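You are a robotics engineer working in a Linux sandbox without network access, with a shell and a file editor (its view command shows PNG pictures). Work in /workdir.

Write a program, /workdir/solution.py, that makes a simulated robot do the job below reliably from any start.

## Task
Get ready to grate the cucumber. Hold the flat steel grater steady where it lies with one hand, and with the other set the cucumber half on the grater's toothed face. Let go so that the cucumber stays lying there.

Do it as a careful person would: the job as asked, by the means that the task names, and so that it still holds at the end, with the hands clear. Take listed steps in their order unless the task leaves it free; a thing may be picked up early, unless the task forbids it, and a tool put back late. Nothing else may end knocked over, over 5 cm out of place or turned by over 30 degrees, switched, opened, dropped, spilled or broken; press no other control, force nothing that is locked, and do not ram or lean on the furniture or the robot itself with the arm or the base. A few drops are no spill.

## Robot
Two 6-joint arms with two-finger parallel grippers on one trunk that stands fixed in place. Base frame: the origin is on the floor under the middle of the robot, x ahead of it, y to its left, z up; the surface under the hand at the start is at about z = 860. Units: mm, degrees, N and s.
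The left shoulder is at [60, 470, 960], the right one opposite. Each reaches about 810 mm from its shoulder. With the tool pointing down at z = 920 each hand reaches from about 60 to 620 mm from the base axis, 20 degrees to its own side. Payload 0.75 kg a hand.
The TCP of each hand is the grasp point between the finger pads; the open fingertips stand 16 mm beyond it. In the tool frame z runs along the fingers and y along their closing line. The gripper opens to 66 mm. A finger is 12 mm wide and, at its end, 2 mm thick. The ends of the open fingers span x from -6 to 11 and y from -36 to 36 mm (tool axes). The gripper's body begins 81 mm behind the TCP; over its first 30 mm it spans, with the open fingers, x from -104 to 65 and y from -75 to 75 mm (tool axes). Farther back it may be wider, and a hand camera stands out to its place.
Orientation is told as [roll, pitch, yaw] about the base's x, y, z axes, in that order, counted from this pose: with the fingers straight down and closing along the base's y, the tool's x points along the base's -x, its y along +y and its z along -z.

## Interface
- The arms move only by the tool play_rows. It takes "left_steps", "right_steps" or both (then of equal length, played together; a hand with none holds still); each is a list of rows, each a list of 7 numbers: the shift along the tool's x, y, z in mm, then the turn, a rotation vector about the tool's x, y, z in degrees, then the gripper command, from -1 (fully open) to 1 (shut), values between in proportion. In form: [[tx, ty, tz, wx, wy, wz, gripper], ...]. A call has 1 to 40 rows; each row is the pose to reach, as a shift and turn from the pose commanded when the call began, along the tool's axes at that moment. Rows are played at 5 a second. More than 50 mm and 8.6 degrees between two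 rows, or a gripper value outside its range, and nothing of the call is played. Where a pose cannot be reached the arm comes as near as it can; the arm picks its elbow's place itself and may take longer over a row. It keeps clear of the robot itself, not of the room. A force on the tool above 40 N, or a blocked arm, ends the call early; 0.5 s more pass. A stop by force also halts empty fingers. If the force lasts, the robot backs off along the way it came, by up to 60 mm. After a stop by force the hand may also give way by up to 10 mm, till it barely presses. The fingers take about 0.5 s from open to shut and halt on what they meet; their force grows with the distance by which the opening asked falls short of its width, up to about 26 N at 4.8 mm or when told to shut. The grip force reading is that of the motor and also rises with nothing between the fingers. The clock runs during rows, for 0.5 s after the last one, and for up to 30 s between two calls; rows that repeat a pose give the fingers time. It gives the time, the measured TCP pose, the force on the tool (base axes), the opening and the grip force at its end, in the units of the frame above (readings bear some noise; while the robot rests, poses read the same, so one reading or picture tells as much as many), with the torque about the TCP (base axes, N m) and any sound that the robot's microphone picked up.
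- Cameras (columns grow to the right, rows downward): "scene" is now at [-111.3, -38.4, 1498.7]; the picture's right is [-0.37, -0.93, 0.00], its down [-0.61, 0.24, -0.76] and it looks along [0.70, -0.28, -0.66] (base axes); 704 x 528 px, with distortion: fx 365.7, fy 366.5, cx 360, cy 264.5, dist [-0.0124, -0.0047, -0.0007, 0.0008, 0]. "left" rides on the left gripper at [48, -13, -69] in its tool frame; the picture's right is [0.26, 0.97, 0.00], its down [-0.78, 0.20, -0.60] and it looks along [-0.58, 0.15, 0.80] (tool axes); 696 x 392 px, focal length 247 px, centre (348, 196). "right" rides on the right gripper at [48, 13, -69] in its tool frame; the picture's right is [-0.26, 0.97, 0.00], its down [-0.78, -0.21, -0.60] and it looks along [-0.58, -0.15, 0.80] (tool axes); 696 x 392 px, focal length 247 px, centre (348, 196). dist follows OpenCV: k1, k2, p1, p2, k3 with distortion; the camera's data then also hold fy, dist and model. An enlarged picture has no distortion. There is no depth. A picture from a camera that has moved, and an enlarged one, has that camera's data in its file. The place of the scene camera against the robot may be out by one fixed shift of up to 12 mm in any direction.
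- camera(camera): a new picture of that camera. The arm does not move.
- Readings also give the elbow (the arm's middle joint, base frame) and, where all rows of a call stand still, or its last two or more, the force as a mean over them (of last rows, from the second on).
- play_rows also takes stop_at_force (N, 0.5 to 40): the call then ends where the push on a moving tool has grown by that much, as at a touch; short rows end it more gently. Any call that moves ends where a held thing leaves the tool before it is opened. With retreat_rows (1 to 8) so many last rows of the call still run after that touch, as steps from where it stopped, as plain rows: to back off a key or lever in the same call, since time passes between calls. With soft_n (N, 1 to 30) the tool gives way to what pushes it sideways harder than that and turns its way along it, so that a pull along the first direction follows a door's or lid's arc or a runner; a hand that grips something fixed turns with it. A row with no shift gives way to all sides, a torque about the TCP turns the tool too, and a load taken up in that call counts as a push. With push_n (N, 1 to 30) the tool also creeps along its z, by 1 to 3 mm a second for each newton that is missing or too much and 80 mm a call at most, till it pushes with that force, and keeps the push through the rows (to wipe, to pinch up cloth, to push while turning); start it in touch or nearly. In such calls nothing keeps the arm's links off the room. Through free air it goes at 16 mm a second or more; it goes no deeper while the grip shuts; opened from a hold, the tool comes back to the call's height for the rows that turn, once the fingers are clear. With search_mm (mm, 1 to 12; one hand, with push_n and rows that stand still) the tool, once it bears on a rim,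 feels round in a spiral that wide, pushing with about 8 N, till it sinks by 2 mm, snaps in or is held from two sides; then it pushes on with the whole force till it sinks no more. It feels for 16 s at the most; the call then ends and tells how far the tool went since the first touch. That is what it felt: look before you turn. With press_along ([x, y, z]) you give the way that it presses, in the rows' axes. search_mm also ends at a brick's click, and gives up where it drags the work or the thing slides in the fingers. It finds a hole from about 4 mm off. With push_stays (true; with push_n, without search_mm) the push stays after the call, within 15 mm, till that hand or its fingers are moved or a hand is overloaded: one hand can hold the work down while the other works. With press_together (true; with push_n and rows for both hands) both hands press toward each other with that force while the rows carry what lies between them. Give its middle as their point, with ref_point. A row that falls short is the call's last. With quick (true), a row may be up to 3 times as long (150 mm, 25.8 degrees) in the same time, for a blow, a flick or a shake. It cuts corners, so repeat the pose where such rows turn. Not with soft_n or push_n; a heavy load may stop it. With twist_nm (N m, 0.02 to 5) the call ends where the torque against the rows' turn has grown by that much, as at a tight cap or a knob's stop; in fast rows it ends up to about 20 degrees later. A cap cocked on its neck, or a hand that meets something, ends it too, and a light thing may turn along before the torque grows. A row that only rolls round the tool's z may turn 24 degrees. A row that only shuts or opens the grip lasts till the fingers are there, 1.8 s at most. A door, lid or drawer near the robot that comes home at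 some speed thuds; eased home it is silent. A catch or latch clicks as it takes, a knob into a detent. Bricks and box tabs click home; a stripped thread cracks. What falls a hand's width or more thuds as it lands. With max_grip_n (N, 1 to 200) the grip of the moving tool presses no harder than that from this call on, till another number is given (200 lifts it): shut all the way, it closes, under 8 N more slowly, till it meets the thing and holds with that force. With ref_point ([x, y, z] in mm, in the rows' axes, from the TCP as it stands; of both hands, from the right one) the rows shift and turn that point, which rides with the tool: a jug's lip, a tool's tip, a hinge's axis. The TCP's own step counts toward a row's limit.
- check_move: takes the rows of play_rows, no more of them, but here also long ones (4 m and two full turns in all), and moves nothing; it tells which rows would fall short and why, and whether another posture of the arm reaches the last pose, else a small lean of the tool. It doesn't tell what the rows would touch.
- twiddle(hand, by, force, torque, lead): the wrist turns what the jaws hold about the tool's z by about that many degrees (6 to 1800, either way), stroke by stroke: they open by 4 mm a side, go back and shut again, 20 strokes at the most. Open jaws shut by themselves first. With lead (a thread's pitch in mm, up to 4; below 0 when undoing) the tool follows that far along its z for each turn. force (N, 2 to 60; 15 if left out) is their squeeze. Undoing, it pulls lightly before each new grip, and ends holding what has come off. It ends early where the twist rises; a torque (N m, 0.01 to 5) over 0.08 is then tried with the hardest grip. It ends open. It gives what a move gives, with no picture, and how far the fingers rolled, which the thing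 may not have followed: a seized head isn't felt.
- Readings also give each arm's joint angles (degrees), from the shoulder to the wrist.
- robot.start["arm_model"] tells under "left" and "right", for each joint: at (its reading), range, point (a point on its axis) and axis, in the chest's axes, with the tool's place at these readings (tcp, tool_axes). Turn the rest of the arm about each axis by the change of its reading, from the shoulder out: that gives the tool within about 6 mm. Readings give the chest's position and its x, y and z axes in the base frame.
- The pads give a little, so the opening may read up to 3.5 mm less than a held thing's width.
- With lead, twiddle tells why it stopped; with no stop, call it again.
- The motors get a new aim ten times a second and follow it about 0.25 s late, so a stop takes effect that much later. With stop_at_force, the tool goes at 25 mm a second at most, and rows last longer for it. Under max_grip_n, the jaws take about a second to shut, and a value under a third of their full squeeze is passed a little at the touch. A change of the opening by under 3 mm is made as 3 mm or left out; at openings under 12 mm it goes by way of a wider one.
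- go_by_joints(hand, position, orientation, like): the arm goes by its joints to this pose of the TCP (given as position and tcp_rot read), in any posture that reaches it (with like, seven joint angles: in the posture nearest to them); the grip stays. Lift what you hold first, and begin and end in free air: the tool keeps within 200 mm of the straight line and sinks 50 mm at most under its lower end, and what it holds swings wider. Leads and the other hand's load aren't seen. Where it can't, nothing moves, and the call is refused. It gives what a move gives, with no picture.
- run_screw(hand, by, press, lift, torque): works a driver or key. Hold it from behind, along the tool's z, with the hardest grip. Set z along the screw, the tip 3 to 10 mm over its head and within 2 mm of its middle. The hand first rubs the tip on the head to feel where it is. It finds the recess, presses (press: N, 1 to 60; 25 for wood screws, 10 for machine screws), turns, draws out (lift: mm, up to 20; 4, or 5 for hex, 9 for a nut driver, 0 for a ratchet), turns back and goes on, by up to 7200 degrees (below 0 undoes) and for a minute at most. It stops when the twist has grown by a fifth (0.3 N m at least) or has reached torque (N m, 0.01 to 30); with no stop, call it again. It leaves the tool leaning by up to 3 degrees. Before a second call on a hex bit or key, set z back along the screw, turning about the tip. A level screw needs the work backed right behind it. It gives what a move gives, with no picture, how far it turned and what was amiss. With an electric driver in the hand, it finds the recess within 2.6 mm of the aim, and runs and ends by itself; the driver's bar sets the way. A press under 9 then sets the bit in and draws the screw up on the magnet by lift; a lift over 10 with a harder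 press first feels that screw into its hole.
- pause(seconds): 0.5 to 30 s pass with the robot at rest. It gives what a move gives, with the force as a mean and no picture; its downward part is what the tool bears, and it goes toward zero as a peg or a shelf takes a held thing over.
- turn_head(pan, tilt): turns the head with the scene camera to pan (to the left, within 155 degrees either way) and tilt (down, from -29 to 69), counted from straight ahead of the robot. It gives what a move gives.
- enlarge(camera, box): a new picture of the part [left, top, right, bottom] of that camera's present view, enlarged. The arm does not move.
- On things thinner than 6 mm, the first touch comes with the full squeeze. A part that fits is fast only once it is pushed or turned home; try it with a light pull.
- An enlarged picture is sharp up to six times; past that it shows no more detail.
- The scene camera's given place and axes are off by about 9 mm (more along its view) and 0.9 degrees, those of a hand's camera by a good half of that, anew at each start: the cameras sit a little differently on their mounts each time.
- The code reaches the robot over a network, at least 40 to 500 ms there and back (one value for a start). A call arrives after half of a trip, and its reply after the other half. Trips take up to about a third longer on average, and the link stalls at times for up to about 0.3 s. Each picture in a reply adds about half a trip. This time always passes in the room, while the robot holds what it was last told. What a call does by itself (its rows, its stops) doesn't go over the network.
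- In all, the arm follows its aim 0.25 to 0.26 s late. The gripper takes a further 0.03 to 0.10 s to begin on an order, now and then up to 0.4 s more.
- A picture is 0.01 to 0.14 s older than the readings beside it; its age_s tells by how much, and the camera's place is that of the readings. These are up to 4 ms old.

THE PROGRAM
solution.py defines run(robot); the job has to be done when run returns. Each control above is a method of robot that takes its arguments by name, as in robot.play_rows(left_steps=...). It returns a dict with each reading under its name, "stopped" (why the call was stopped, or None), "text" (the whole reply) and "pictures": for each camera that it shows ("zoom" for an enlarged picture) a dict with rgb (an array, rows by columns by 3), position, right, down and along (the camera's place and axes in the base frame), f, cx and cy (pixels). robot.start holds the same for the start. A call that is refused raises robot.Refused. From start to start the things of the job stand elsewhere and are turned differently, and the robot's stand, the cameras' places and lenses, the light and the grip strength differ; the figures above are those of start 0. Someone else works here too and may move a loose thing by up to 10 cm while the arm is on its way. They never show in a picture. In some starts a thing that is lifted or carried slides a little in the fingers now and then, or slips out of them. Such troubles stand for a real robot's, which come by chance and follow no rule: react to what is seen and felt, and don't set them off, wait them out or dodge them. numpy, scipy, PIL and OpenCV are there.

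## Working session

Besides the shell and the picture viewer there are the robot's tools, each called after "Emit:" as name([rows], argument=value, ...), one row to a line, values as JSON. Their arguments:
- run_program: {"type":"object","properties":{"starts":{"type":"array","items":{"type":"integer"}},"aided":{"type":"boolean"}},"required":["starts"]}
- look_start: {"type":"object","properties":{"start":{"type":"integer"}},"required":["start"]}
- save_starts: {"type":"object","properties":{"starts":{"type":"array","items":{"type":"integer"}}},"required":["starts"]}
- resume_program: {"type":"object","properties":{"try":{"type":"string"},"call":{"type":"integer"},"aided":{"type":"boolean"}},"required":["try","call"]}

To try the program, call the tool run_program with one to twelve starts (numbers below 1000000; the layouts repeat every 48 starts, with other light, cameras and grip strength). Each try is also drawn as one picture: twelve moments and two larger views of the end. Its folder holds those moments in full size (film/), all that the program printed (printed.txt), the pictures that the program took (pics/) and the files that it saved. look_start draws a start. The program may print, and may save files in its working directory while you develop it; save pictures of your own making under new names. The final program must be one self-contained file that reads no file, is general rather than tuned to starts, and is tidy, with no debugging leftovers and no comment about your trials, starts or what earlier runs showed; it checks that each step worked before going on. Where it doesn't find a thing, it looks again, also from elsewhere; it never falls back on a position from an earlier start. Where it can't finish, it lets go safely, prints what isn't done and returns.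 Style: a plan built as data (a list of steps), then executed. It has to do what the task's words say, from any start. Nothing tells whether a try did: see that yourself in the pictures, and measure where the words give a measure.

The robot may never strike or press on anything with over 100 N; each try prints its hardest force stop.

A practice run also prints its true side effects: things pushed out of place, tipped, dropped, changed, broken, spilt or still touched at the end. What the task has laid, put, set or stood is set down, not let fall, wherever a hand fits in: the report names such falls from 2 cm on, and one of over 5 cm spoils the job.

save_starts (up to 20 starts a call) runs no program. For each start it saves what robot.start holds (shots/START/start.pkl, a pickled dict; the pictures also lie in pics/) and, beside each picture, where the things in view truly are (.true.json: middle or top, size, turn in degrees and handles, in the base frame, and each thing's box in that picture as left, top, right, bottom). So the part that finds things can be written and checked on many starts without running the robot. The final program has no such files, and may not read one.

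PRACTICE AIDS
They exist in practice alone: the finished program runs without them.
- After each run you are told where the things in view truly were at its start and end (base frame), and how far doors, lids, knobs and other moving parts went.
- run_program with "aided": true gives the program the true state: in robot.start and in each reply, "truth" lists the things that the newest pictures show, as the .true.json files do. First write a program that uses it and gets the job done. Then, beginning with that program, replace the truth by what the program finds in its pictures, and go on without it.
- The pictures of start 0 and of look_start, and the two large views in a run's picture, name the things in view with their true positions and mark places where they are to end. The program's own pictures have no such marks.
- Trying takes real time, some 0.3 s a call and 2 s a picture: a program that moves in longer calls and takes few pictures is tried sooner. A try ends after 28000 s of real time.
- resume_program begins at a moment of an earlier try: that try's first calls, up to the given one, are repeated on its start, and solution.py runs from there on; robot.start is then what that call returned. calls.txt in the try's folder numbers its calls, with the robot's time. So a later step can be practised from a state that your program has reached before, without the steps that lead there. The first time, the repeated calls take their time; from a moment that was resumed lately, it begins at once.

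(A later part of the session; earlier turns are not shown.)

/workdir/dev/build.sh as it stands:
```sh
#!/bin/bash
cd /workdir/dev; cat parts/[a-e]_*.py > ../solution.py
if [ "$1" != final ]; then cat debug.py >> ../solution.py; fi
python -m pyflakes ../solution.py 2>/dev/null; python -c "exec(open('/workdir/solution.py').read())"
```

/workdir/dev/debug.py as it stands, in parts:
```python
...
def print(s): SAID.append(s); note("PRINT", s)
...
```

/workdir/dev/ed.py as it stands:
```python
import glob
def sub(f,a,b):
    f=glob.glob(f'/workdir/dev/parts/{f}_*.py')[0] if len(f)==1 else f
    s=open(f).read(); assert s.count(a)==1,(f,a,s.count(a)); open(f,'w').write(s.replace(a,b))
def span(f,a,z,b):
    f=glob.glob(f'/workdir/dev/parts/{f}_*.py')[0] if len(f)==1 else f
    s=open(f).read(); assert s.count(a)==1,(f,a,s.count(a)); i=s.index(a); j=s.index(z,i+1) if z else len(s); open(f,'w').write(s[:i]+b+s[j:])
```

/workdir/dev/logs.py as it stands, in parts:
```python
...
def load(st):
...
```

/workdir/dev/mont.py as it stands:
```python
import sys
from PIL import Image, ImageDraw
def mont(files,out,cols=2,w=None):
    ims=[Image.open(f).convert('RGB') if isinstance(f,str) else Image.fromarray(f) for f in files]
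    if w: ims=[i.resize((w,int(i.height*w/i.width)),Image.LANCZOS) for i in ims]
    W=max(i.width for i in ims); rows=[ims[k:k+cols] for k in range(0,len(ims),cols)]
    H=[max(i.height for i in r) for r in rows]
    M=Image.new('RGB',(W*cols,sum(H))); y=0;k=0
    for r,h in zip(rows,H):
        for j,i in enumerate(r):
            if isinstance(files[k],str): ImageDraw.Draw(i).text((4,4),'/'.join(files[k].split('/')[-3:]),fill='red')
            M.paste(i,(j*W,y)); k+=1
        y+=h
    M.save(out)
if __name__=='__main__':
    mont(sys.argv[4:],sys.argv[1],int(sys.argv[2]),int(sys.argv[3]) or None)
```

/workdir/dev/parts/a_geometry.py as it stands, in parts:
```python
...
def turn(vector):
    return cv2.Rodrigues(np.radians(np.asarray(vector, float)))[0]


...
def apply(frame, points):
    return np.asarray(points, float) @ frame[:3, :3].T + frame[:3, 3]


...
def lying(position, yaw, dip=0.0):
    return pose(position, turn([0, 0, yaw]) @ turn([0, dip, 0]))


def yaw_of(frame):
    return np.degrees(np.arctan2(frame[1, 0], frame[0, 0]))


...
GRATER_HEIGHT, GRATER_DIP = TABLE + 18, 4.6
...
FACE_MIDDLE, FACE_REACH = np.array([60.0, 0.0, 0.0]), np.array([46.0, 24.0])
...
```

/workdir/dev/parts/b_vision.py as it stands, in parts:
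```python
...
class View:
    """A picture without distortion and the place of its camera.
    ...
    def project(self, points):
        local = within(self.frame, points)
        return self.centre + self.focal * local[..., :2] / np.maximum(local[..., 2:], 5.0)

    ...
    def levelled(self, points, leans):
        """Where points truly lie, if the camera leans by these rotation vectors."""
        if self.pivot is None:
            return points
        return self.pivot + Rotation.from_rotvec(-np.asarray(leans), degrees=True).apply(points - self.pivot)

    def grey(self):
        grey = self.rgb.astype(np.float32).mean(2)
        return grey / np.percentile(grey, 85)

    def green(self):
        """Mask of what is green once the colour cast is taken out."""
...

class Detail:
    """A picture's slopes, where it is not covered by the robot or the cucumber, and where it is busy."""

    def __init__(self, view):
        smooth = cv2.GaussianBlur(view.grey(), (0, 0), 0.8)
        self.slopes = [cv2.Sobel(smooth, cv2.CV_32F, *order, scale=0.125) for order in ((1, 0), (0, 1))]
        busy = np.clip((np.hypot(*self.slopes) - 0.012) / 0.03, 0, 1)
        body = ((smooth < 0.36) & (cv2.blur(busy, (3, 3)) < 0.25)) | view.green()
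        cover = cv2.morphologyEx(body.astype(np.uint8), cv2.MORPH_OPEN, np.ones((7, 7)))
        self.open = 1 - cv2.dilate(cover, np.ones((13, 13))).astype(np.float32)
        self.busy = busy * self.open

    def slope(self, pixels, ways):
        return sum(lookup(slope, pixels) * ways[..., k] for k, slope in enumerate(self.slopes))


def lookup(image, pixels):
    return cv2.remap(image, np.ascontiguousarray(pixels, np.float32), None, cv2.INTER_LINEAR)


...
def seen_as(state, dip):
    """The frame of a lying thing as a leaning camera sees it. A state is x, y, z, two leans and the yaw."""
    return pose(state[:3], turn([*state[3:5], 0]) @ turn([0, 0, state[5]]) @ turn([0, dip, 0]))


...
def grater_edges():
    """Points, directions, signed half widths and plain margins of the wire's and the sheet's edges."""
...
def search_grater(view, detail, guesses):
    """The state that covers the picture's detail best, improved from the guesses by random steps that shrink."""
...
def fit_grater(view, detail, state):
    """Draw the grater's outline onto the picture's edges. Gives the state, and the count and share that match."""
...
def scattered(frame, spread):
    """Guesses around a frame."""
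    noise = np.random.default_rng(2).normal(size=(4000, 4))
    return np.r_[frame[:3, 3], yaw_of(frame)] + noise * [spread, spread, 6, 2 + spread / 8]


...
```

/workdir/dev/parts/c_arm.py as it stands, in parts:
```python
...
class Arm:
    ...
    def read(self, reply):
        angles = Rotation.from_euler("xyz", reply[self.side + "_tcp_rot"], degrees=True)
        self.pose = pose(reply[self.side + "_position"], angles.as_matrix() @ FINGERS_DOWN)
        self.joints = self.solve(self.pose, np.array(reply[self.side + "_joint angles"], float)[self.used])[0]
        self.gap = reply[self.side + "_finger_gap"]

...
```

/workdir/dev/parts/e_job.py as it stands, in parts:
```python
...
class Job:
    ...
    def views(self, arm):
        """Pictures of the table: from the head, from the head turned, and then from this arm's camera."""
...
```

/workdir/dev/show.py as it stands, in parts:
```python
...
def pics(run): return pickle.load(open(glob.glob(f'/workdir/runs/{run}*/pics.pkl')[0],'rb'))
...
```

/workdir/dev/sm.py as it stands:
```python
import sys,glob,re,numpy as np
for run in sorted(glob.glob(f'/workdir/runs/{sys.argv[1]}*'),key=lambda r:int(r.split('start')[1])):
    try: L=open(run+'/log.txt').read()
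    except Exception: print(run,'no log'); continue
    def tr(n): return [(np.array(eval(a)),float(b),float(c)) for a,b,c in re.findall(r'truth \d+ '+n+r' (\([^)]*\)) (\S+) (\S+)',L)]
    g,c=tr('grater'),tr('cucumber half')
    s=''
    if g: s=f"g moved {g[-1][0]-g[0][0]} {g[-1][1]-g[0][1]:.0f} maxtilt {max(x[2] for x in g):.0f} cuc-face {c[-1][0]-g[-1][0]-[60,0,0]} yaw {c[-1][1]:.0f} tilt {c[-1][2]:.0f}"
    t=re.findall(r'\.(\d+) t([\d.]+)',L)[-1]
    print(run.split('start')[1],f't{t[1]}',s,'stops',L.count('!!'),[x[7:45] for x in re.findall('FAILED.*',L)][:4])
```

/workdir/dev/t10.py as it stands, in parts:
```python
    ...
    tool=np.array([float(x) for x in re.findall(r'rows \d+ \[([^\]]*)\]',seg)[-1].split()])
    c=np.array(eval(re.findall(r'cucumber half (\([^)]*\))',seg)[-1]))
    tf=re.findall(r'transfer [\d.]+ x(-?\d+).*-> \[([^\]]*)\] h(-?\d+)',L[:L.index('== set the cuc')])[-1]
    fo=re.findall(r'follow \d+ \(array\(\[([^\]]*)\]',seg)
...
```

```bash
cd /workdir/dev; python sm.py 012; sed -n '/== find the cucumber/,/== clear the hands/p' ../runs/012_start8/log.txt | cut -c1-170; ls ../runs/012_start8; grep -i -n -E 'sound|crack|broke' ../runs/012_start8/*.txt | head
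```

```text
2 t163.2 g moved [-6. -2.  0.] -1 maxtilt 5 cuc-face [ 3.  9. 15.] yaw -126 tilt 173 stops 0 ["the cucumber hasn't stayed on the face"]
5 t122.2 g moved [-1. -4.  0.] 0 maxtilt 5 cuc-face [ 0.  4. 15.] yaw 43 tilt 4 stops 0 []
7 t112.2 g moved [-1. -1.  0.] 0 maxtilt 5 cuc-face [ 5.  0. 15.] yaw 44 tilt 4 stops 0 []
8 t101.3 g moved [-1.  0.  0.] -1 maxtilt 5 cuc-face [ 4.  4. 15.] yaw -120 tilt 24 stops 0 []
9 t131.9 g moved [-1.  1.  0.] -1 maxtilt 5 cuc-face [ -4. -24.  16.] yaw 43 tilt 16 stops 1 ['the thing to take has been moved']
10 t116.4 g moved [ 0. -1.  0.] 0 maxtilt 5 cuc-face [ 8.  9. 15.] yaw -133 tilt 7 stops 0 []
11 t110.9 g moved [0. 1. 0.] 0 maxtilt 5 cuc-face [-6. -3. 15.] yaw 68 tilt 6 stops 0 []
12 t111.8 g moved [-1.  1.  0.] -1 maxtilt 5 cuc-face [-4. -4. 15.] yaw 54 tilt 4 stops 0 []
15 t101.5 g moved [0. 0. 0.] 0 maxtilt 5 cuc-face [ 4.  6. 15.] yaw -133 tilt 7 stops 0 []
16 t103.5 g moved [-1. -1.  0.] -1 maxtilt 6 cuc-face [-8. -9. 16.] yaw 52 tilt 4 stops 0 []
17 t108.4 g moved [-1. -2.  0.] 0 maxtilt 5 cuc-face [ 1. -5. 15.] yaw 53 tilt 22 stops 0 []
32 t107.6 g moved [ 0. -1.  0.] 0 maxtilt 5 cuc-face [ 6. -3. 15.] yaw 26 tilt 21 stops 0 []
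== find the cucumber call 25 t30
  cucumber 10 (array([ 625.2, -174.5,  879. ]), 116)
  cucumber 11 (array([ 617.3, -163.8,  879. ]), -83)
== choose how to take the cucumber call 28 t31
  transfer 13.2 x11 [ 617.2 -174.9  887.4] h97 p42 r-10 58 -> [579.6  23.7 900.4] h55 p44 r4
== measure the face call 28 t31
    .29 t34.0 r rows 1 [ 286.1 -482.1 1075.6] F [-2.1  0.4  0.5] gap 65.90 Lz 886.80 1.50
    .30 t38.4 r rows 19 [530.5 -52.2 971.1] F [-14.9 -11.   -0.7] gap 65.90 Lz 886.50 0.40
  truth 30 grater (516.0, 14.0, 878.0) -91.00 5
   move r [530.6 -52.3 971.8] h55 p44 r4 err [-0.1  0.1 -0.7] q [ 36.7  31.2  72.7  26.6  36.9 -32.3]
  grater fit 12 [517.2  11.4 879.7   1.1  -0.8   0.5] 80 0.89
  transfer 10.6 x4 [ 610.3 -188.1  887.4] h97 p42 r-10 58 -> [577.6   9.3 901.3] h55 p44 r4
== check the hold on the grater call 31 t38
== pick up the cucumber call 31 t38
    .32 t42.1 r rows 1 [531.2 -51.7 971.7] F [-11.2  -9.6  -0.2] gap 58.00 Lz 886.50 0.60
    .33 t44.6 r rows 10 [ 609.9 -244.1  954. ] F [-28.6  -3.4  -3.5] gap 58.00 Lz 886.50 -0.10
   move r [ 610.5 -249.3  958.3] h97 p42 r-10 err [-0.6  5.2 -4.3] q [  9.7  43.9  52.3  41.9  76.4 -98.7]
  truth 34 grater (515.0, 14.0, 878.0) -91.00 5
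  follow 13 (array([ 616. , -181.2,  880.3]), -87, 'vs expected', array([-2.2,  5. ,  1.3]))
    .35 t47.2 r rows 9 [ 616.2 -203.   928.4] F [6.8 0.5 5.2] gap 58.00 Lz 886.60 0.20
   move r [ 613.4 -203.1  924. ] h93 p42 r-10 err [2.8 0.1 4.4] q [ 13.9  46.   53.6  42.4  68.  -95.2]
  follow 14 (array([ 616.7, -179.2,  876.6]), -90, 'vs expected', array([-2. ,  0.7, -3.7]))
    .37 t49.9 r rows 10 [ 614.8 -181.   888.3] F [6.2 1.  6.3] gap 58.00 Lz 886.60 -0.10
   move r [ 615.2 -183.2  885. ] h90 p42 r-10 err [-0.4  2.2  3.3] q [ 16.6  47.7  58.   43.2  59.6 -94.6]
  follow 15 (array([ 615.4, -182.5,  880.5]), -92, 'vs expected', array([ 3.2, -1.3,  3.9]))
    .39 t51.2 r rows 2 [ 614.4 -180.9  887.5] F [-7.2 -2.2  3.8] gap 44.10 Lz 886.60 1.20
  truth 39 cucumber half (615.0, -177.0, 880.0) -87.00 4
    .40 t52.8 r rows 4 [ 614.4 -180.8  887.3] F [-6.6 -2.3  4.5] gap 34.40 Lz 886.60 -0.20
  truth 40 cucumber half (614.0, -177.0, 879.0) -86.00 6
    .41 t54.8 r rows 7 [ 611.  -184.6  913.9] F [-0.7  1.2 -9.6] gap 34.20 Lz 886.60 0.60
  truth 41 cucumber half (611.0, -182.0, 906.0) -85.00 7
   move r [ 614.3 -186.7  931.3] h90 p42 r-10 err [ -3.3   2.1 -17.4] q [ 16.3  46.3  55.4  41.5  64.5 -91.1]
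== set the cucumber on the face call 41 t55
    .42 t57.8 r rows 12 [574.1   4.4 935. ] F [-22.6 -19.   -0.9] gap 33.80 Lz 886.70 -0.40
  truth 42 cucumber half (575.0, 6.0, 926.0) -121.00 17
   move r [574.2   4.3 931.3] h55 p44 r4 err [-0.1  0.1  3.7] q [ 38.8  49.8  46.1  20.4  43.1 -25. ]
  follow 16 (array([ 3.2,  4.4, -0.1]), -2, 'vs expected', array([ 3.2,  4.4, -0.1]))
    .45 t59.2 r rows 3 [575.4   7.7 931.6] F [-26.1 -22.6  -3.1] gap 33.80 Lz 886.70 0.60
  truth 45 cucumber half (576.0, 10.0, 923.0) -121.00 17
   move r [574.2   8.2 931.6] h55 p44 r4 err [ 1.2 -0.5 -0. ] q [ 38.8  51.4  43.5  20.3  44.7 -24. ]
    .46 t60.8 r rows 5 [578.4  12.5 913.6] F [-22.9 -19.    0.3] gap 33.80 Lz 886.70 0.50
  truth 46 cucumber half (579.0, 14.0, 905.0) -121.00 17
   move r [577.6  13.1 915.6] h55 p44 r4 err [ 0.8 -0.6 -2. ] q [ 39.2  53.9  42.2  19.9  43.4 -23.7]
    .47 t62.0 r rows 3 [579.3  13.4 909.7] F [-26.9 -22.6  -1.9] gap 33.60 Lz 886.70 -0.50
  truth 47 cucumber half (580.0, 16.0, 901.0) -121.00 17
    .48 t63.1 r rows 3 [579.5  14.4 909.9] F [-13.4  -9.5   0.6] gap 33.60 Lz 886.80 -0.70
    .49 t64.3 r rows 3 [578.9  14.1 906.5] F [-0.9 -0.6  4.1] gap 33.60 Lz 886.80 0.70
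  truth 49 cucumber half (579.0, 16.0, 898.0) -121.00 17
    .50 t65.4 r rows 3 [578.2  14.1 904.3] F [-19.1 -15.2   1.5] gap 33.60 Lz 886.80 0.10
  truth 50 cucumber half (579.0, 16.0, 895.0) -121.00 17
    .51 t66.6 r rows 3 [578.5  14.3 904.2] F [3.3 3.2 7.4] gap 33.60 Lz 886.70 0.60
    .52 t67.8 r rows 3 [578.3  15.  903. ] F [-9.  -6.6  5.9] gap 33.60 Lz 886.60 0.30
  truth 52 cucumber half (579.0, 17.0, 894.0) -121.00 18
    .53 t68.9 r rows 3 [578.1  14.9 902.9] F [-9.3 -5.2  2.8] gap 33.60 Lz 886.70 -0.60
== let go of the cucumber call 53 t69
    .54 t71.3 r rows 6 [578.2  15.3 903.3] F [-9.6 -6.9 -2.1] gap 38.40 Lz 886.80 0.40
  truth 54 cucumber half (579.0, 17.0, 893.0) -120.00 24
    .55 t74.3 r rows 6 [578.5  15.3 902.6] F [14.1 11.6  1.8] gap 42.40 Lz 886.80 0.10
    .56 t76.7 r rows 6 [578.7  15.3 902.3] F [14.  10.3  2.8] gap 47.50 Lz 886.90 -0.10
    .57 t79.3 r rows 6 [579.   15.4 901.6] F [14.9 11.4  1.9] gap 53.50 Lz 886.90 -0.50
    .58 t82.9 r rows 15 [574.3   8.3 930.5] F [23.5 19.1 -2.7] gap 53.50 Lz 887.00 0.10
   move r [574.    6.9 937.6] h55 p45 r4 err [ 0.3  1.4 -7.1] q [ 38.9  51.3  43.9  20.4  44.4 -24.4]
== see that the cucumber stays call 58 t83
    .59 t85.2 r rows 9 [528.5 -67.4 973.3] F [19.1 13.1  0.2] gap 53.50 Lz 887.00 -0.50
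  truth 59 cucumber half (579.0, 18.0, 893.0) -120.00 24
   move r [528.6 -66.7 972.6] h55 p44 r4 err [-0.1 -0.7  0.7] q [ 35.5  28.8  76.5  28.2  35.8 -35.5]
  follow 18 (array([580.5,  10.9, 894.9]), -123, 'vs expected', array([1.4, 1.9, 2.1]))
== clear the hands call 61 t87
calls.txt
film
film.png
log.txt
pics
pics.pkl
printed.txt
solution.py
views.pkl
```

```bash
cd /workdir/runs; sed -n 36,44p 012_start8/calls.txt | cut -c1-300; cat 012_start8/printed.txt; cd ../dev; python - <<'E'
import pickle,glob,re
P=pickle.load(open('/workdir/runs/012_start8/pics.pkl','rb'))
print([x for x in P[-1][3] if 'cucum' in x['name']], [x for x in P[5][3] if 'cucum' in x['name']])
for r in sorted(glob.glob('/workdir/runs/01[12]*')):
    L=open(r+'/log.txt').read()
    if '== set the cuc' not in L: continue
    seg=L[L.index('== set the cuc'):]
    print(r[-11:],re.findall(r'gap (\S+)',seg)[:8:3], end=' | ')
E
```

```text
36 47.3 s camera
37 49.9 s play_rows
38 50.0 s camera
39 51.2 s play_rows
40 52.8 s play_rows
41 54.8 s play_rows
42 57.8 s play_rows
43 57.8 s camera
44 58.0 s camera
1  The cucumber hal
[{'name': 'cucumber half', 'centre': [579.0, 18.0, 893.0], 'size': [71.0, 41.0, 41.0], 'yaw': -120.0, 'tilt': 24, 'foot_top_z': [863.0, 923.0]}] [{'name': 'cucumber half', 'centre': [609.0, -177.0, 879.0], 'size': [71.0, 41.0, 41.0], 'yaw': -83.0, 'tilt': 3, 'foot_top_z': [857.0, 902.0]}]
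/011_start1 ['39.00', '39.00', '39.00'] | 011_start13 ['34.70', '34.60', '39.60'] | 011_start14 ['37.40', '37.40', '37.40'] | 011_start21 ['37.50', '37.50', '37.50'] | 011_start26 ['37.30', '37.30', '37.30'] | 011_start28 ['38.50', '38.50', '38.50'] | /011_start3 ['36.60', '36.60', '36.60'] | /011_start4 ['35.90', '35.90', '35.90'] | /011_start6 ['37.10', '37.10', '37.10'] | 012_start10 ['37.00', '37.00', '37.00'] | 012_start11 ['36.80', '36.80', '36.80'] | 012_start12 ['37.40', '37.40', '37.40'] | 012_start15 ['35.20', '35.00', '35.00'] | 012_start16 ['35.50', '35.30', '35.30'] | 012_start17 ['37.10', '37.10', '37.10'] | /012_start2 ['36.30', '36.10', '36.10'] | 012_start32 ['36.80', '36.80', '36.80'] | /012_start5 ['36.80', '36.80', '36.80'] | /012_start7 ['35.50', '35.50', '35.50'] | /012_start8 ['33.80', '33.60', '33.60'] | /012_start9 ['36.90', '36.90', '36.90'] | 
```

View /workdir/runs/012_start8/film.png

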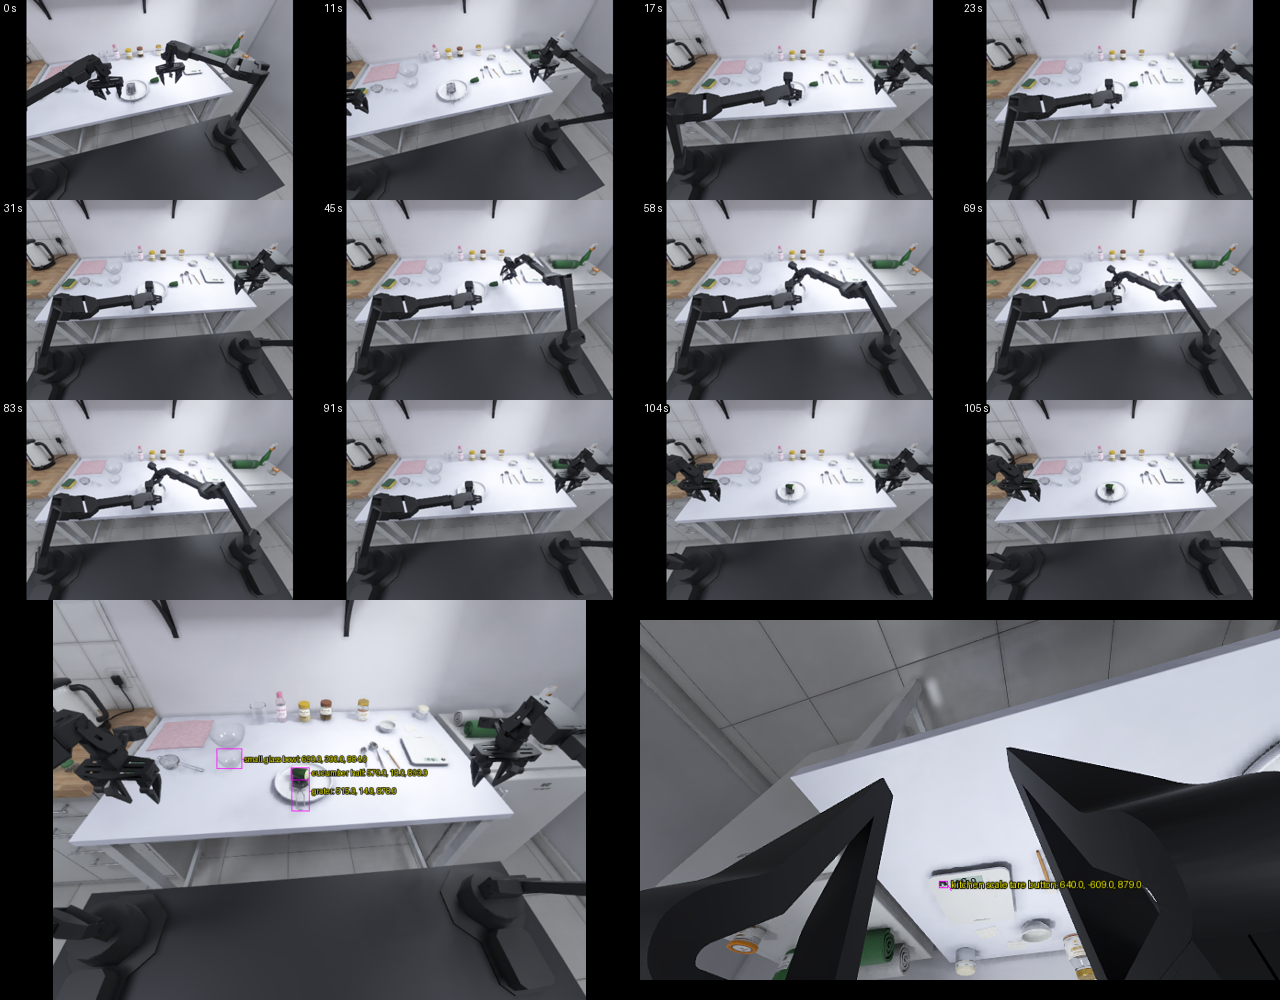

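```bash
cd /workdir; cat > solution.py <<'E'
def run(robot):
    r = robot.play_rows(right_steps=[[0,0,0,0,0,0,1]]*4)
    print(r['right_finger_gap'], r['right_finger_force'], r['left_finger_gap'], r['left_finger_force'])
    r = robot.pause(seconds=3)
    print(r['right_finger_gap'], r['right_finger_force'])
    r = robot.play_rows(right_steps=[[0,0,0,0,0,0,-0.6]]*4)
E
```

```text
(no output)
```

Emit:
resume_program(try="012_start8", call=39, aided=true)

```text
start 8: the program ran to its end; ended at 58 s after 3 calls; force stops 0; side effects: cucumber half is still touched; grater is still touched; picture: runs/013_start8/film.png
truly, at the start (base frame, mm): grater middle [516.0, 14.0, 878.0], turned -90.0 degrees; cucumber half middle [609.0, -177.0, 879.0], turned -83.0 degrees; plate middle [550.0, 0.0, 871.0], turned -90.0 degrees; teaspoon middle [700.0, -275.0, 867.0], turned -6.0 degrees; mask brush middle [691.0, -396.0, 864.0], turned 8.0 degrees; spoon middle [710.0, -335.0, 869.0], turned 3.0 degrees; small glass bowl middle [690.0, 300.0, 884.0], turned -90.0 degrees
truly, at the end (base frame, mm): grater middle [515.0, 14.0, 878.0], turned -91.0 degrees; cucumber half middle [606.0, -178.0, 879.0], turned -88.0 degrees; plate middle [550.0, 0.0, 871.0], turned -90.0 degrees; teaspoon middle [700.0, -275.0, 867.0], turned -6.0 degrees; spoon middle [710.0, -335.0, 869.0], turned 3.0 degrees; mask brush middle [691.0, -396.0, 864.0], turned 8.0 degrees; small glass bowl middle [690.0, 300.0, 884.0], turned -90.0 degrees; kitchen scale middle [730.0, -560.0, 869.0], turned -94.0 degrees; dip dish middle [930.0, -440.0, 875.0], turned -90.0 degrees
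34.6 30.0 29.0 32.7
34.6 29.8
```

```bash
cd /workdir; cat > solution.py <<'E'
def run(robot):
    print(robot.start['right_finger_gap'], robot.start['right_finger_force'])
E
```

```text
(no output)
```

Emit:
resume_program(try="012_start8", call=46)

```text
start 8: the program ran to its end; ended at 61 s after 0 calls; force stops 0; side effects: cucumber half is still touched; grater is still touched; picture: runs/014_start8/film.png
truly, at the start (base frame, mm): grater middle [516.0, 14.0, 878.0], turned -90.0 degrees; cucumber half middle [609.0, -177.0, 879.0], turned -83.0 degrees; plate middle [550.0, 0.0, 871.0], turned -90.0 degrees; teaspoon middle [700.0, -275.0, 867.0], turned -6.0 degrees; mask brush middle [691.0, -396.0, 864.0], turned 8.0 degrees; spoon middle [710.0, -335.0, 869.0], turned 3.0 degrees; small glass bowl middle [690.0, 300.0, 884.0], turned -90.0 degrees
truly, at the end (base frame, mm): grater middle [515.0, 14.0, 878.0], turned -91.0 degrees; cucumber half middle [579.0, 14.0, 905.0], turned -121.0 degrees; plate middle [550.0, 0.0, 871.0], turned -90.0 degrees; small glass bowl middle [690.0, 300.0, 884.0], turned -90.0 degrees; teaspoon middle [700.0, -275.0, 867.0], turned -6.0 degrees; spoon middle [710.0, -335.0, 869.0], turned 3.0 degrees; large glass bowl middle [850.0, 335.0, 895.0], turned -90.0 degrees; mask brush middle [691.0, -396.0, 864.0], turned 8.0 degrees
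33.8 32.7
```

Emit:
resume_program(try="012_start8", call=53)

```text
start 8: the program ran to its end; ended at 69 s after 0 calls; force stops 0; side effects: cucumber half broken; cucumber half is still touched; grater is still touched; picture: runs/015_start8/film.png
truly, at the start (base frame, mm): grater middle [516.0, 14.0, 878.0], turned -90.0 degrees; cucumber half middle [609.0, -177.0, 879.0], turned -83.0 degrees; plate middle [550.0, 0.0, 871.0], turned -90.0 degrees; teaspoon middle [700.0, -275.0, 867.0], turned -6.0 degrees; mask brush middle [691.0, -396.0, 864.0], turned 8.0 degrees; spoon middle [710.0, -335.0, 869.0], turned 3.0 degrees; small glass bowl middle [690.0, 300.0, 884.0], turned -90.0 degrees
truly, at the end (base frame, mm): grater middle [515.0, 14.0, 878.0], turned -91.0 degrees; cucumber half middle [579.0, 17.0, 894.0], turned -121.0 degrees; plate middle [550.0, 0.0, 871.0], turned -90.0 degrees; small glass bowl middle [690.0, 300.0, 884.0], turned -90.0 degrees; teaspoon middle [700.0, -275.0, 867.0], turned -6.0 degrees; spoon middle [710.0, -335.0, 869.0], turned 3.0 degrees; large glass bowl middle [850.0, 335.0, 895.0], turned -90.0 degrees; mask brush middle [691.0, -396.0, 864.0], turned 8.0 degrees
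33.6 32.7
```

```bash
cd /workdir; cat > solution.py <<'E'
import numpy as np
from scipy.spatial.transform import Rotation
def run(robot):
    R = Rotation.from_euler('xyz', robot.start['right_tcp_rot'], degrees=True).as_matrix() @ np.diag([-1,1,-1])
    r = robot.play_rows(right_steps=[[0,0,0,0,0,0,1]]*5, max_grip_n=14)
    print(r['right_finger_gap'], r['right_finger_force'], r['left_finger_force'])
    d = R.T @ [0,0,-1]
    for k in range(4):
        r = robot.play_rows(right_steps=[[*(d*m),0,0,0,1] for m in (3,6,9,9,9)])
        print(r['right_position'], r['right_force'], r['right_finger_gap'], r['stopped'])
E
```

```text
(no output)
```

Emit:
resume_program(try="012_start8", call=46)

```text
start 8: the program ran to its end; ended at 69 s after 5 calls; force stops 0; side effects: cucumber half is still touched; grater is still touched; picture: runs/016_start8/film.png
truly, at the start (base frame, mm): grater middle [516.0, 14.0, 878.0], turned -90.0 degrees; cucumber half middle [609.0, -177.0, 879.0], turned -83.0 degrees; plate middle [550.0, 0.0, 871.0], turned -90.0 degrees; teaspoon middle [700.0, -275.0, 867.0], turned -6.0 degrees; mask brush middle [691.0, -396.0, 864.0], turned 8.0 degrees; spoon middle [710.0, -335.0, 869.0], turned 3.0 degrees; small glass bowl middle [690.0, 300.0, 884.0], turned -90.0 degrees
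truly, at the end (base frame, mm): grater middle [515.0, 14.0, 878.0], turned -91.0 degrees; cucumber half middle [584.0, 20.0, 892.0], turned -120.0 degrees; plate middle [550.0, 0.0, 871.0], turned -90.0 degrees; small glass bowl middle [690.0, 300.0, 884.0], turned -90.0 degrees; teaspoon middle [700.0, -275.0, 867.0], turned -6.0 degrees; spoon middle [710.0, -335.0, 869.0], turned 3.0 degrees; large glass bowl middle [850.0, 335.0, 895.0], turned -90.0 degrees; mask brush middle [691.0, -396.0, 864.0], turned 8.0 degrees
34.6 16.2 32.7
[580.3, 14.0, 909.4] [-6.8, -6.0, 3.5] 34.6 None
[581.3, 14.9, 904.4] [4.6, 3.2, 6.4] 34.6 None
[582.3, 16.3, 901.1] [5.8, 4.7, 9.3] 34.6 None
[583.8, 17.5, 900.7] [10.7, 7.0, 11.4] 34.4 None
```

```bash
cd /workdir/dev; sed -n '/== pick up the cucumber/,/== clear the hands/p' ../runs/012_start9/log.txt | cut -c1-150 | grep -v -E '^    \.[0-9]+ .*rows [1-6] ' | head -70
```

```text
== pick up the cucumber call 31 t44
    .33 t51.1 r rows 13 [ 409.  -327.1  959.7] F [14.1  7.1 -2. ] gap 58.00 Lz 894.60 -0.50
   move r [ 410.4 -331.2  959.4] h28 p41 r0 err [-1.4  4.1  0.3] q [ 18.6 -13.  134.3  21.2  19.3 -27.7]
  follow 13 (array([ 452.6, -277.6,  867.3]), 30, 'vs expected', array([  5.5,  27.1, -12.1]))
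FAILED the thing to take has been moved
PRINT Could not pick up the cucumber: the thing to take has been moved.
== find the cucumber call 34 t51
    .35 t54.4 r rows 10 [ 289.1 -480.5 1079.4] F [-10.1   2.2 -11. ] gap 58.00 Lz 894.60 -0.40
   move r [ 290. -480. 1080.] h-0 p0 r0 err [-0.9 -0.5 -0.6] q [ -3.1 -24.4 110.3   0.5  94.1  -3.1]
  cucumber 14 (array([ 464.2, -303.5,  879. ]), 24)
  cucumber 15 (array([ 460.7, -304.1,  879.4]), 28)
== choose how to take the cucumber call 38 t56
  transfer 5.4 x4 [ 456.1 -275.7  887.9] h28 p41 r0 58 -> [532.3  48.6 896.7] h45 p38 r3
== measure the face call 38 t56
== check the hold on the grater call 38 t56
== pick up the cucumber call 38 t56
    .40 t61.7 r rows 11 [ 401.7 -305.   960.9] F [1.7 0.2 9.1] gap 58.00 Lz 894.70 -0.40
   move r [ 402.3 -304.6  959.4] h28 p41 r0 err [-0.6 -0.4  1.5] q [ 24.5 -12.9 133.9   7.6  18.1  -9.7]
  follow 16 (array([ 455.3, -279.7,  869.4]), 30, 'vs expected', array([  1.4,  -3.1, -10. ]))
    .42 t65.0 r rows 11 [ 442.9 -282.6  914.4] F [-12.4  -4.2   3.1] gap 58.00 Lz 894.70 -0.40
   move r [ 443.4 -286.6  913.5] h30 p41 r0 err [-0.5  4.   0.9] q [ 24.    1.3 128.9  26.7   9.8 -31.4]
  follow 17 (array([ 453.5, -275.6,  871.9]), 30, 'vs expected', array([0.5, 4.4, 2.5]))
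    .44 t67.9 r rows 9 [ 457.5 -272.3  881.1] F [-11.1  -5.5   5.4] gap 58.00 Lz 894.80 0.70
   move r [ 457.  -273.6  880.4] h30 p41 r0 err [0.5 1.3 0.7] q [ 24.7   8.8 127.3  52.5   4.8 -56.8]
  follow 18 (array([ 455.5, -273.4,  873.1]), 29, 'vs expected', array([2.8, 0.9, 1.1]))
  truth 46 cucumber half (457.0, -287.0, 880.0) 26.00 8
    .48 t73.4 r rows 7 [ 452.3 -273.6  921.3] F [ -1.8   1.7 -12. ] gap 36.90 Lz 894.80 0.20
  truth 48 cucumber half (450.0, -285.0, 921.0) 27.00 9
   move r [ 453.7 -274.8  925.1] h31 p41 r-0 err [-1.4  1.2 -3.8] q [ 24.7   2.4 125.5  19.8  12.1 -24. ]
== set the cucumber on the face call 48 t73
    .49 t77.9 r rows 19 [532.9  41.7 923.3] F [-25.4 -28.1  -5.6] gap 36.90 Lz 894.90 0.30
  truth 49 cucumber half (529.0, 34.0, 925.0) 43.00 12
   move r [528.   44.4 926.7] h45 p38 r3 err [ 4.9 -2.7 -3.4] q [47.4 53.3 38.4 -0.7 51.1  5. ]
  follow 19 (array([ 6.7, -5.3, -5.2]), -5, 'vs expected', array([ 6.7, -5.3, -5.2]))
  !! 52 right stopped in row 4 (right hand): the force on the tool passed its limit at 40 N (the readings are from after the stop); the commanded pose
  truth 52 cucumber half (519.0, 33.0, 914.0) 43.00 13
  truth 53 cucumber half (521.0, 30.0, 914.0) 42.00 12
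   move r [521.6  41.5 929.9] h45 p38 r3 err [  3.1  -4.5 -17.7] q [47.7 51.3 44.  -0.8 48.7  5.3]
  truth 54 cucumber half (522.0, 29.0, 917.0) 42.00 12
   move r [521.6  41.5 929.9] h45 p38 r3 err [  4.2  -4.7 -14.3] q [47.6 51.  43.9 -1.  48.6  5.3]
  truth 55 cucumber half (520.0, 35.0, 934.0) 43.00 13
   move r [521.6  41.5 929.9] h45 p38 r3 err [1.5 0.8 1.9] q [47.7 49.8 43.8  0.8 48.2  4. ]
  truth 56 cucumber half (520.0, 39.0, 916.0) 43.00 13
   move r [525.9  45.7 913.9] h45 p38 r3 err [-2.6  0.8  0.5] q [47.9 51.7 43.5  0.8 46.9  4.4]
  truth 57 cucumber half (520.0, 39.0, 913.0) 43.00 13
  truth 58 cucumber half (520.0, 39.0, 912.0) 43.00 13
  truth 59 cucumber half (520.0, 39.0, 904.0) 43.00 13
  truth 60 cucumber half (520.0, 39.0, 903.0) 43.00 13
  truth 61 cucumber half (520.0, 39.0, 898.0) 43.00 13
  truth 62 cucumber half (520.0, 39.0, 896.0) 43.00 14
  truth 63 cucumber half (520.0, 39.0, 894.0) 43.00 14
  truth 64 cucumber half (521.0, 40.0, 894.0) 43.00 13
== let go of the cucumber call 66 t100
  truth 67 cucumber half (521.0, 40.0, 894.0) 43.00 16
    .71 t112.1 r rows 15 [519.9  43.2 926.1] F [14.3 15.9 -4.6] gap 57.00 Lz 894.90 0.30
   move r [518.   40.1 925.7] h44 p36 r3 err [1.9 3.1 0.4] q [47.9 50.6 42.9  1.3 49.6  4. ]
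== see that the cucumber stays call 71 t112
    .72 t114.5 r rows 8 [477.6 -14.4 982.3] F [18.  19.2  1.5] gap 57.00 Lz 894.90 -0.30
   move r [474.  -13.  973.1] h45 p38 r3 err [ 3.6 -1.4  9.2] q [47.7 29.  71.8 -0.8 40.2  4.2]
  follow 21 (array([525.5,  42.7, 877.8]), 44, 'vs expected', array([ -3.8,  -0.5, -10.9]))
== clear the hands call 74 t117
```

```bash
cd /workdir/dev; sed -n '1,/== pick up the cucumber/p' ../runs/012_start9/log.txt | cut -c1-150 | grep -E 'mount|fit|transfer|cucumber [0-9]|plate|move r' | tail -16; grep '!!' ../runs/012_start9/log.txt | cut -c1-600; python - <<'E'
import pickle
from mont import mont
ims=[]
P=pickle.load(open('/workdir/runs/012_start9/pics.pkl','rb')); ims+=[P[i][2]['rgb'] for i in (12,19,20)]
for s in (5,8,16):
    P=pickle.load(open(f'/workdir/runs/012_start{s}/pics.pkl','rb')); ims+=[[p for p in P if p[1]=='left'][-1][2]['rgb']]
mont(ims,'v.png',2,600)
E
```

```text
   move r [ 390. -330. 1080.] h-0 p0 r0 err [-1.5  0.5  3.2] q [22.8 -0.8 86.5  0.7 93.6 22.5]
   move r [ 290. -400. 1080.] h-0 p0 r0 err [-1.3 -0.3  2.6] q [ 16.9 -23.1 108.7   0.1  93.7  16.8]
  mount [ 2.   1.5 -3.1]
   move r [ 290. -480. 1080.] h-0 p0 r0 err [-0.7 -0.4  1.7] q [ -3.  -24.4 109.9   0.5  94.5  -3.2]
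  grater fit 5 [475.4  65.2 878.2   0.1  -0.4  -0.3] 174 0.88
  plate [509.4  53.2 880. ]
  grater fit 6 [478.3  68.1 890.5   3.9  -2.9  -1.9] 172 0.87
  grater fit 7 [476.2  63.8 889.1   4.1  -3.1  -2.3] 185 0.93
  grater fit 8 [474.1  61.5 887.9   4.1  -3.   -2.3] 185 0.95
  grater fit 9 [473.3  59.7 887.3   4.2  -3.1  -2.5] 165 0.85
  cucumber 10 (array([ 466.7, -289.8,  879. ]), 24)
  cucumber 11 (array([ 463.1, -290.3,  879.4]), 28)
  transfer 7.3 x4 [ 466.6 -288.4  887.9] h28 p41 r0 58 -> [534.2  61.7 900.8] h55 p44 r4
   move r [484.4 -13.8 972.1] h55 p44 r4 err [-0.7 -0.3 -1.9] q [ 43.8  29.1  76.3  19.   33.  -21. ]
  grater fit 12 [457.3  45.4 874.6  -0.5   2.9   7.2] 64 0.91
  transfer 5.4 x4 [ 464.1 -302.2  887.9] h28 p41 r0 58 -> [532.3  48.6 896.7] h45 p38 r3
  !! 52 right stopped in row 4 (right hand): the force on the tool passed its limit at 40 N (the readings are from after the stop); the commanded pose is now the measured one ["right joints allow a turn about the tool's z of: [170.0, -180.0]", 'stops so far: 1, the hardest at 40 N', 'stopped in row 4 (right hand): the force on the tool passed its limit at 40 N (the readings are from after the stop); the commanded pose is now the measured one']
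```

View /workdir/dev/v.png

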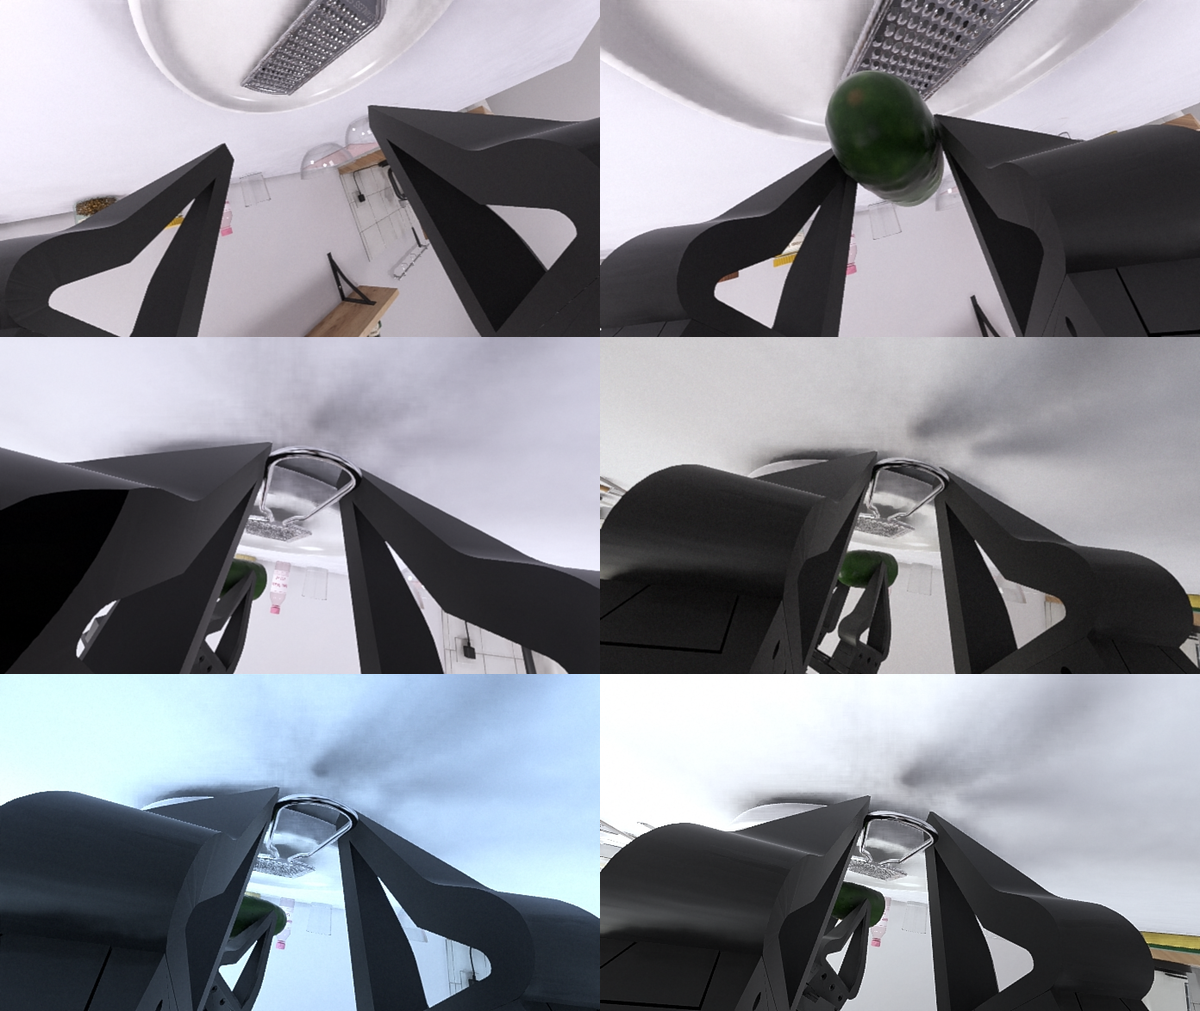

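```bash
cd /workdir/dev; ./build.sh final; cat > ov.py <<'E'
import pickle,sys,glob,re,numpy as np,cv2
exec(open('/workdir/solution.py').read())
from mont import mont
np.set_printoptions(precision=1,suppress=True)
def tr(t,n): return [x for x in t if x['name']==n]
def load(run):
    run=f'/workdir/runs/{run}'
    return pickle.load(open(run+'/pics.pkl','rb')),pickle.load(open(run+'/views.pkl','rb')),open(run+'/log.txt').read()
def view(P,V,k):
    v=View(P[k][2]); v.frame=V[k][0]; v.pivot=V[k][1][:3,3]; v.wobble=1.0; return v
def overlay(v,states,S=3,crop=None):
    im=cv2.resize(v.rgb,None,fx=S,fy=S,interpolation=cv2.INTER_CUBIC); pts=grater_edges()[0]; allp=[]
    for s,c in zip(states,[(255,0,0),(0,255,0),(0,0,255)]):
        for p in (v.project(apply(seen_as(s,GRATER_DIP),pts))+0.5)*S:
            if 0<p[0]<im.shape[1] and 0<p[1]<im.shape[0]: cv2.circle(im,tuple(p.astype(int)),2,c,-1); allp.append(p)
    lo=np.maximum(np.min(allp,0)-40,0).astype(int); hi=(np.max(allp,0)+40).astype(int)
    return im[lo[1]:hi[1],lo[0]:hi[0]]
if __name__=='__main__':
    P,V,L=load('012_start9'); v=view(P,V,12); d=Detail(v)
    s0=np.array([457.3,45.4,874.6,-0.5,2.9,7.2])
    s1,m,sh=fit_grater(v,d,search_grater(v,d,scattered(lying([472,66,865],0),5))); print(s1,m,sh)
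    mont([overlay(v,[s0]),overlay(v,[s1])],'v.png',2,600)
E
python ov.py
```

```text
[457.3  45.6 874.4  -0.6   2.9   7.1] 62 0.8857142857142857
```

View /workdir/dev/v.png

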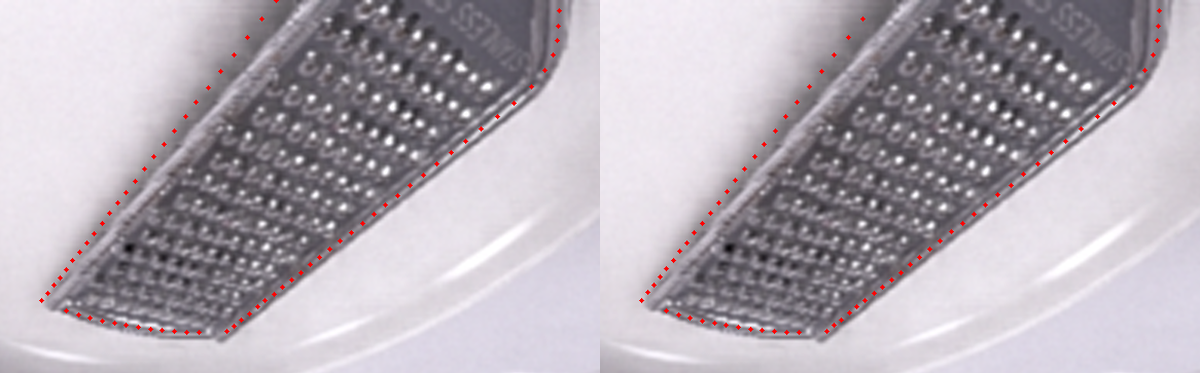

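```bash
cd /workdir/dev; cp parts/b_vision.py /tmp/b_old.py; cat > e3.py <<'E'
from ed import *
span('b','class Detail:','    def slope(self','''class Detail:
    """A picture's slopes, where it is not covered by the robot or the cucumber, and where it is busy."""

    def __init__(self, view):
        smooth = cv2.GaussianBlur(view.grey(), (0, 0), 0.8)
        self.slopes = [without_shading(cv2.Sobel(smooth, cv2.CV_32F, *order, scale=0.125)) for order in ((1, 0), (0, 1))]
        busy = np.clip((np.hypot(*self.slopes) - 0.012) / 0.03, 0, 1)
        body = ((smooth < 0.36) & (cv2.blur(busy, (3, 3)) < 0.25)) | view.green()
        cover = cv2.morphologyEx(body.astype(np.uint8), cv2.MORPH_OPEN, np.ones((7, 7)))
        self.open = 1 - cv2.dilate(cover, np.ones((13, 13))).astype(np.float32)
        self.busy = busy * self.open

''')
sub('b','def lookup(image, pixels):','''def without_shading(slope):
    """Take away the gentle slopes that soft shadows make, and keep the sharp edges."""
    gentle = cv2.medianBlur(np.clip(1000 * slope + 128.5, 0, 255).astype(np.uint8), 13)
    return slope - (gentle.astype(np.float32) - 128) / 1000


def lookup(image, pixels):''')
E
python e3.py; ./build.sh final; cat > t11.py <<'E'
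from ov import *
import ov
from multiprocessing import Pool
def one(run):
    P,V,L=load(run)
    if '== set the cuc' not in L: return None
    seg=L[L.index('== measure the face'):]; m=re.search(r'grater fit (\d+) \[([^\]]*)\]',seg); i=int(m[1]); s0=np.array(m[2].split(),float)
    g=tr(P[i][3],'grater')[0]; G=lying(g['centre'],g['yaw']+90,GRATER_DIP); v=view(P,V,i); d=Detail(v)
    s,n,sh=fit_grater(v,d,search_grater(v,d,scattered(G,14)))
    def lev(s):
        lean=[*s[3:5],s[5]-yaw_of(G)]; raw=apply(seen_as(s,GRATER_DIP),FACE_MIDDLE); return v.levelled(raw,lean)-apply(G,FACE_MIDDLE)
    # offset at release, from the last in-hand view
    seg=L[L.index('== set the cuc'):]; seg=seg[:seg.index('== let go of the cuc')]
    tool=np.array(re.findall(r'r rows \d+ \[([^\]]*)\]',seg)[-1].split(),float); c=np.array(eval(re.findall(r'cucumber half (\([^)]*\))',seg)[-1])); cy=float(re.findall(r'cucumber half \([^)]*\) (\S+)',seg)[-1])
    hx=float(re.findall(r'transfer [\d.]+ x(-?\d+)',L[:L.index('== set the cuc')])[-1]); f=np.array(eval(re.findall(r'follow \d+ \(array\((\[[^\]]*\])',seg)[0]))
    ref=tool+turn([0,0,cy])@(f-[hx,0,8.5])-c
    return run,ref,lev(s0),lev(s),s[3:],n,sh,overlay(v,[s0,s],2)
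runs=[r.split('/')[-1] for r in sorted(glob.glob('/workdir/runs/01[12]*'))]
R=[r for r in Pool(6).map(one,runs) if r]
for r in R: print(r[0][4:],'ref',r[1],'old-ref',r[2]-r[1],'new-ref',r[3]-r[1],r[4],r[5],round(r[6],2))
for k in (2,3): e=np.array([r[k]-r[1] for r in R]); print(e.mean(0),e.std(0))
mont([r[-1] for r in R],'v.png',5,260)
E
nproc; python t11.py
```

```text
2
start1 ref [-1.9  5.9 -9.5] old-ref [ 1.3 -1.9  1.4] new-ref [ 0.4 -8.2  4.7] [-3.7 -1.4  2.4] 84 0.88
start13 ref [-9.   4.  -4.6] old-ref [ 1.2 -4.9 -3.1] new-ref [ 4.7 -3.5 -0.9] [-1.6 -2.   3.3] 82 0.92
start14 ref [  6.7 -14.   -1.7] old-ref [1.7 3.1 3. ] new-ref [-0.3  4.   2.7] [ 4.8  6.6 -6.5] 80 0.93
start21 ref [ 11.5 -11.8 -12.7] old-ref [-2.1  3.8  6.3] new-ref [-3.1 -1.2  6.4] [-0.8  5.3 -0.2] 68 0.97
start26 ref [ 5.3  5.9 -8.1] old-ref [-5.7 -5.6  7.7] new-ref [-8.7 -5.3  6.9] [-0.4 -2.4  2.8] 76 0.94
start28 ref [-4.1 -3.  -7.5] old-ref [ 3.7 -7.1  5.7] new-ref [2.4 1.5 3. ] [-3.  -3.1  4.2] 93 0.96
start3 ref [11.5 -8.2 -5.7] old-ref [-5.9 -2.   8.1] new-ref [-9.3 -3.3  6.6] [ 4.1  1.1 -2.6] 84 0.87
start4 ref [ 7.  -3.8 -7.4] old-ref [-5.9  1.6  5.5] new-ref [-6.1 -3.8  8.3] [1.6 2.3 0. ] 74 0.81
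start6 ref [-6.4  0.4  3.4] old-ref [ 5.2 -9.1 -4.1] new-ref [ 4.3 -2.  -5.1] [ 0.1 -2.2 -0.1] 94 0.95
start10 ref [  5.6 -11.8  -3.6] old-ref [1.8 4.7 0.7] new-ref [ 2.  -0.9  2. ] [0.5 4.4 0.6] 70 0.96
start11 ref [ 2.   5.4 -2.3] old-ref [-8.2  0.9  4.9] new-ref [-4.9 -5.5  6.5] [ 2.9 -0.8 -1.7] 78 0.88
start12 ref [  4.9   2.7 -10.2] old-ref [-5.7  3.5  8.2] new-ref [-5.5 -3.4  8.4] [-1.6 -0.9  0.5] 76 0.92
start15 ref [ 1.4 -2.4 -2.1] old-ref [ 0.1  2.5 -0.5] new-ref [-1.8 -3.2  1.6] [0.9 0.5 0.5] 74 0.86
start16 ref [ 13.5  -2.3 -12.4] old-ref [-14.9  -9.4   5.5] new-ref [-14.2  -9.3   5.6] [ 6.   2.8 -5. ] 96 0.91
start17 ref [ 4.9 -2.2 -5.8] old-ref [-5.1 -1.9  3.2] new-ref [-4.7 -2.4  3.5] [-0.1 -0.6  2.1] 88 0.94
start2 ref [-0.2  1.8  4.1] old-ref [ 0.8  0.5 -5. ] new-ref [-1.2 -5.1 -4.8] [ 3.6 -1.5 -1. ] 84 0.83
start32 ref [-3.   4.3  0. ] old-ref [ 4.8  2.7 -2.4] new-ref [ 2.9  4.3 -3. ] [-2.1 -2.9 -0.6] 86 0.78
start5 ref [0.7 1.6 0.9] old-ref [-2.8  3.1 -0.8] new-ref [-1.6 -2.5  0.7] [ 2.5 -1.5  0.5] 86 0.82
start7 ref [ 2.9  0.3 -7.5] old-ref [0.8 1.3 3.2] new-ref [ 0.1 -4.4  3.6] [-1.9  2.1  3.7] 72 0.97
start8 ref [ 3.3 -3.7  0.3] old-ref [-1.7 -0.3  0.4] new-ref [-2.8 -0.5 -0. ] [ 1.4 -1.  -0.3] 81 0.9
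start9 ref [  8.5   5.5 -16. ] old-ref [ -2.5 -20.5  12.1] new-ref [-6.5 -5.6  9.6] [-3.1  0.7  4.3] 71 0.99
[-1.9 -1.7  2.9] [4.7 5.9 4.4]
[-2.6 -2.9  3.1] [4.7 3.3 4.1]
```

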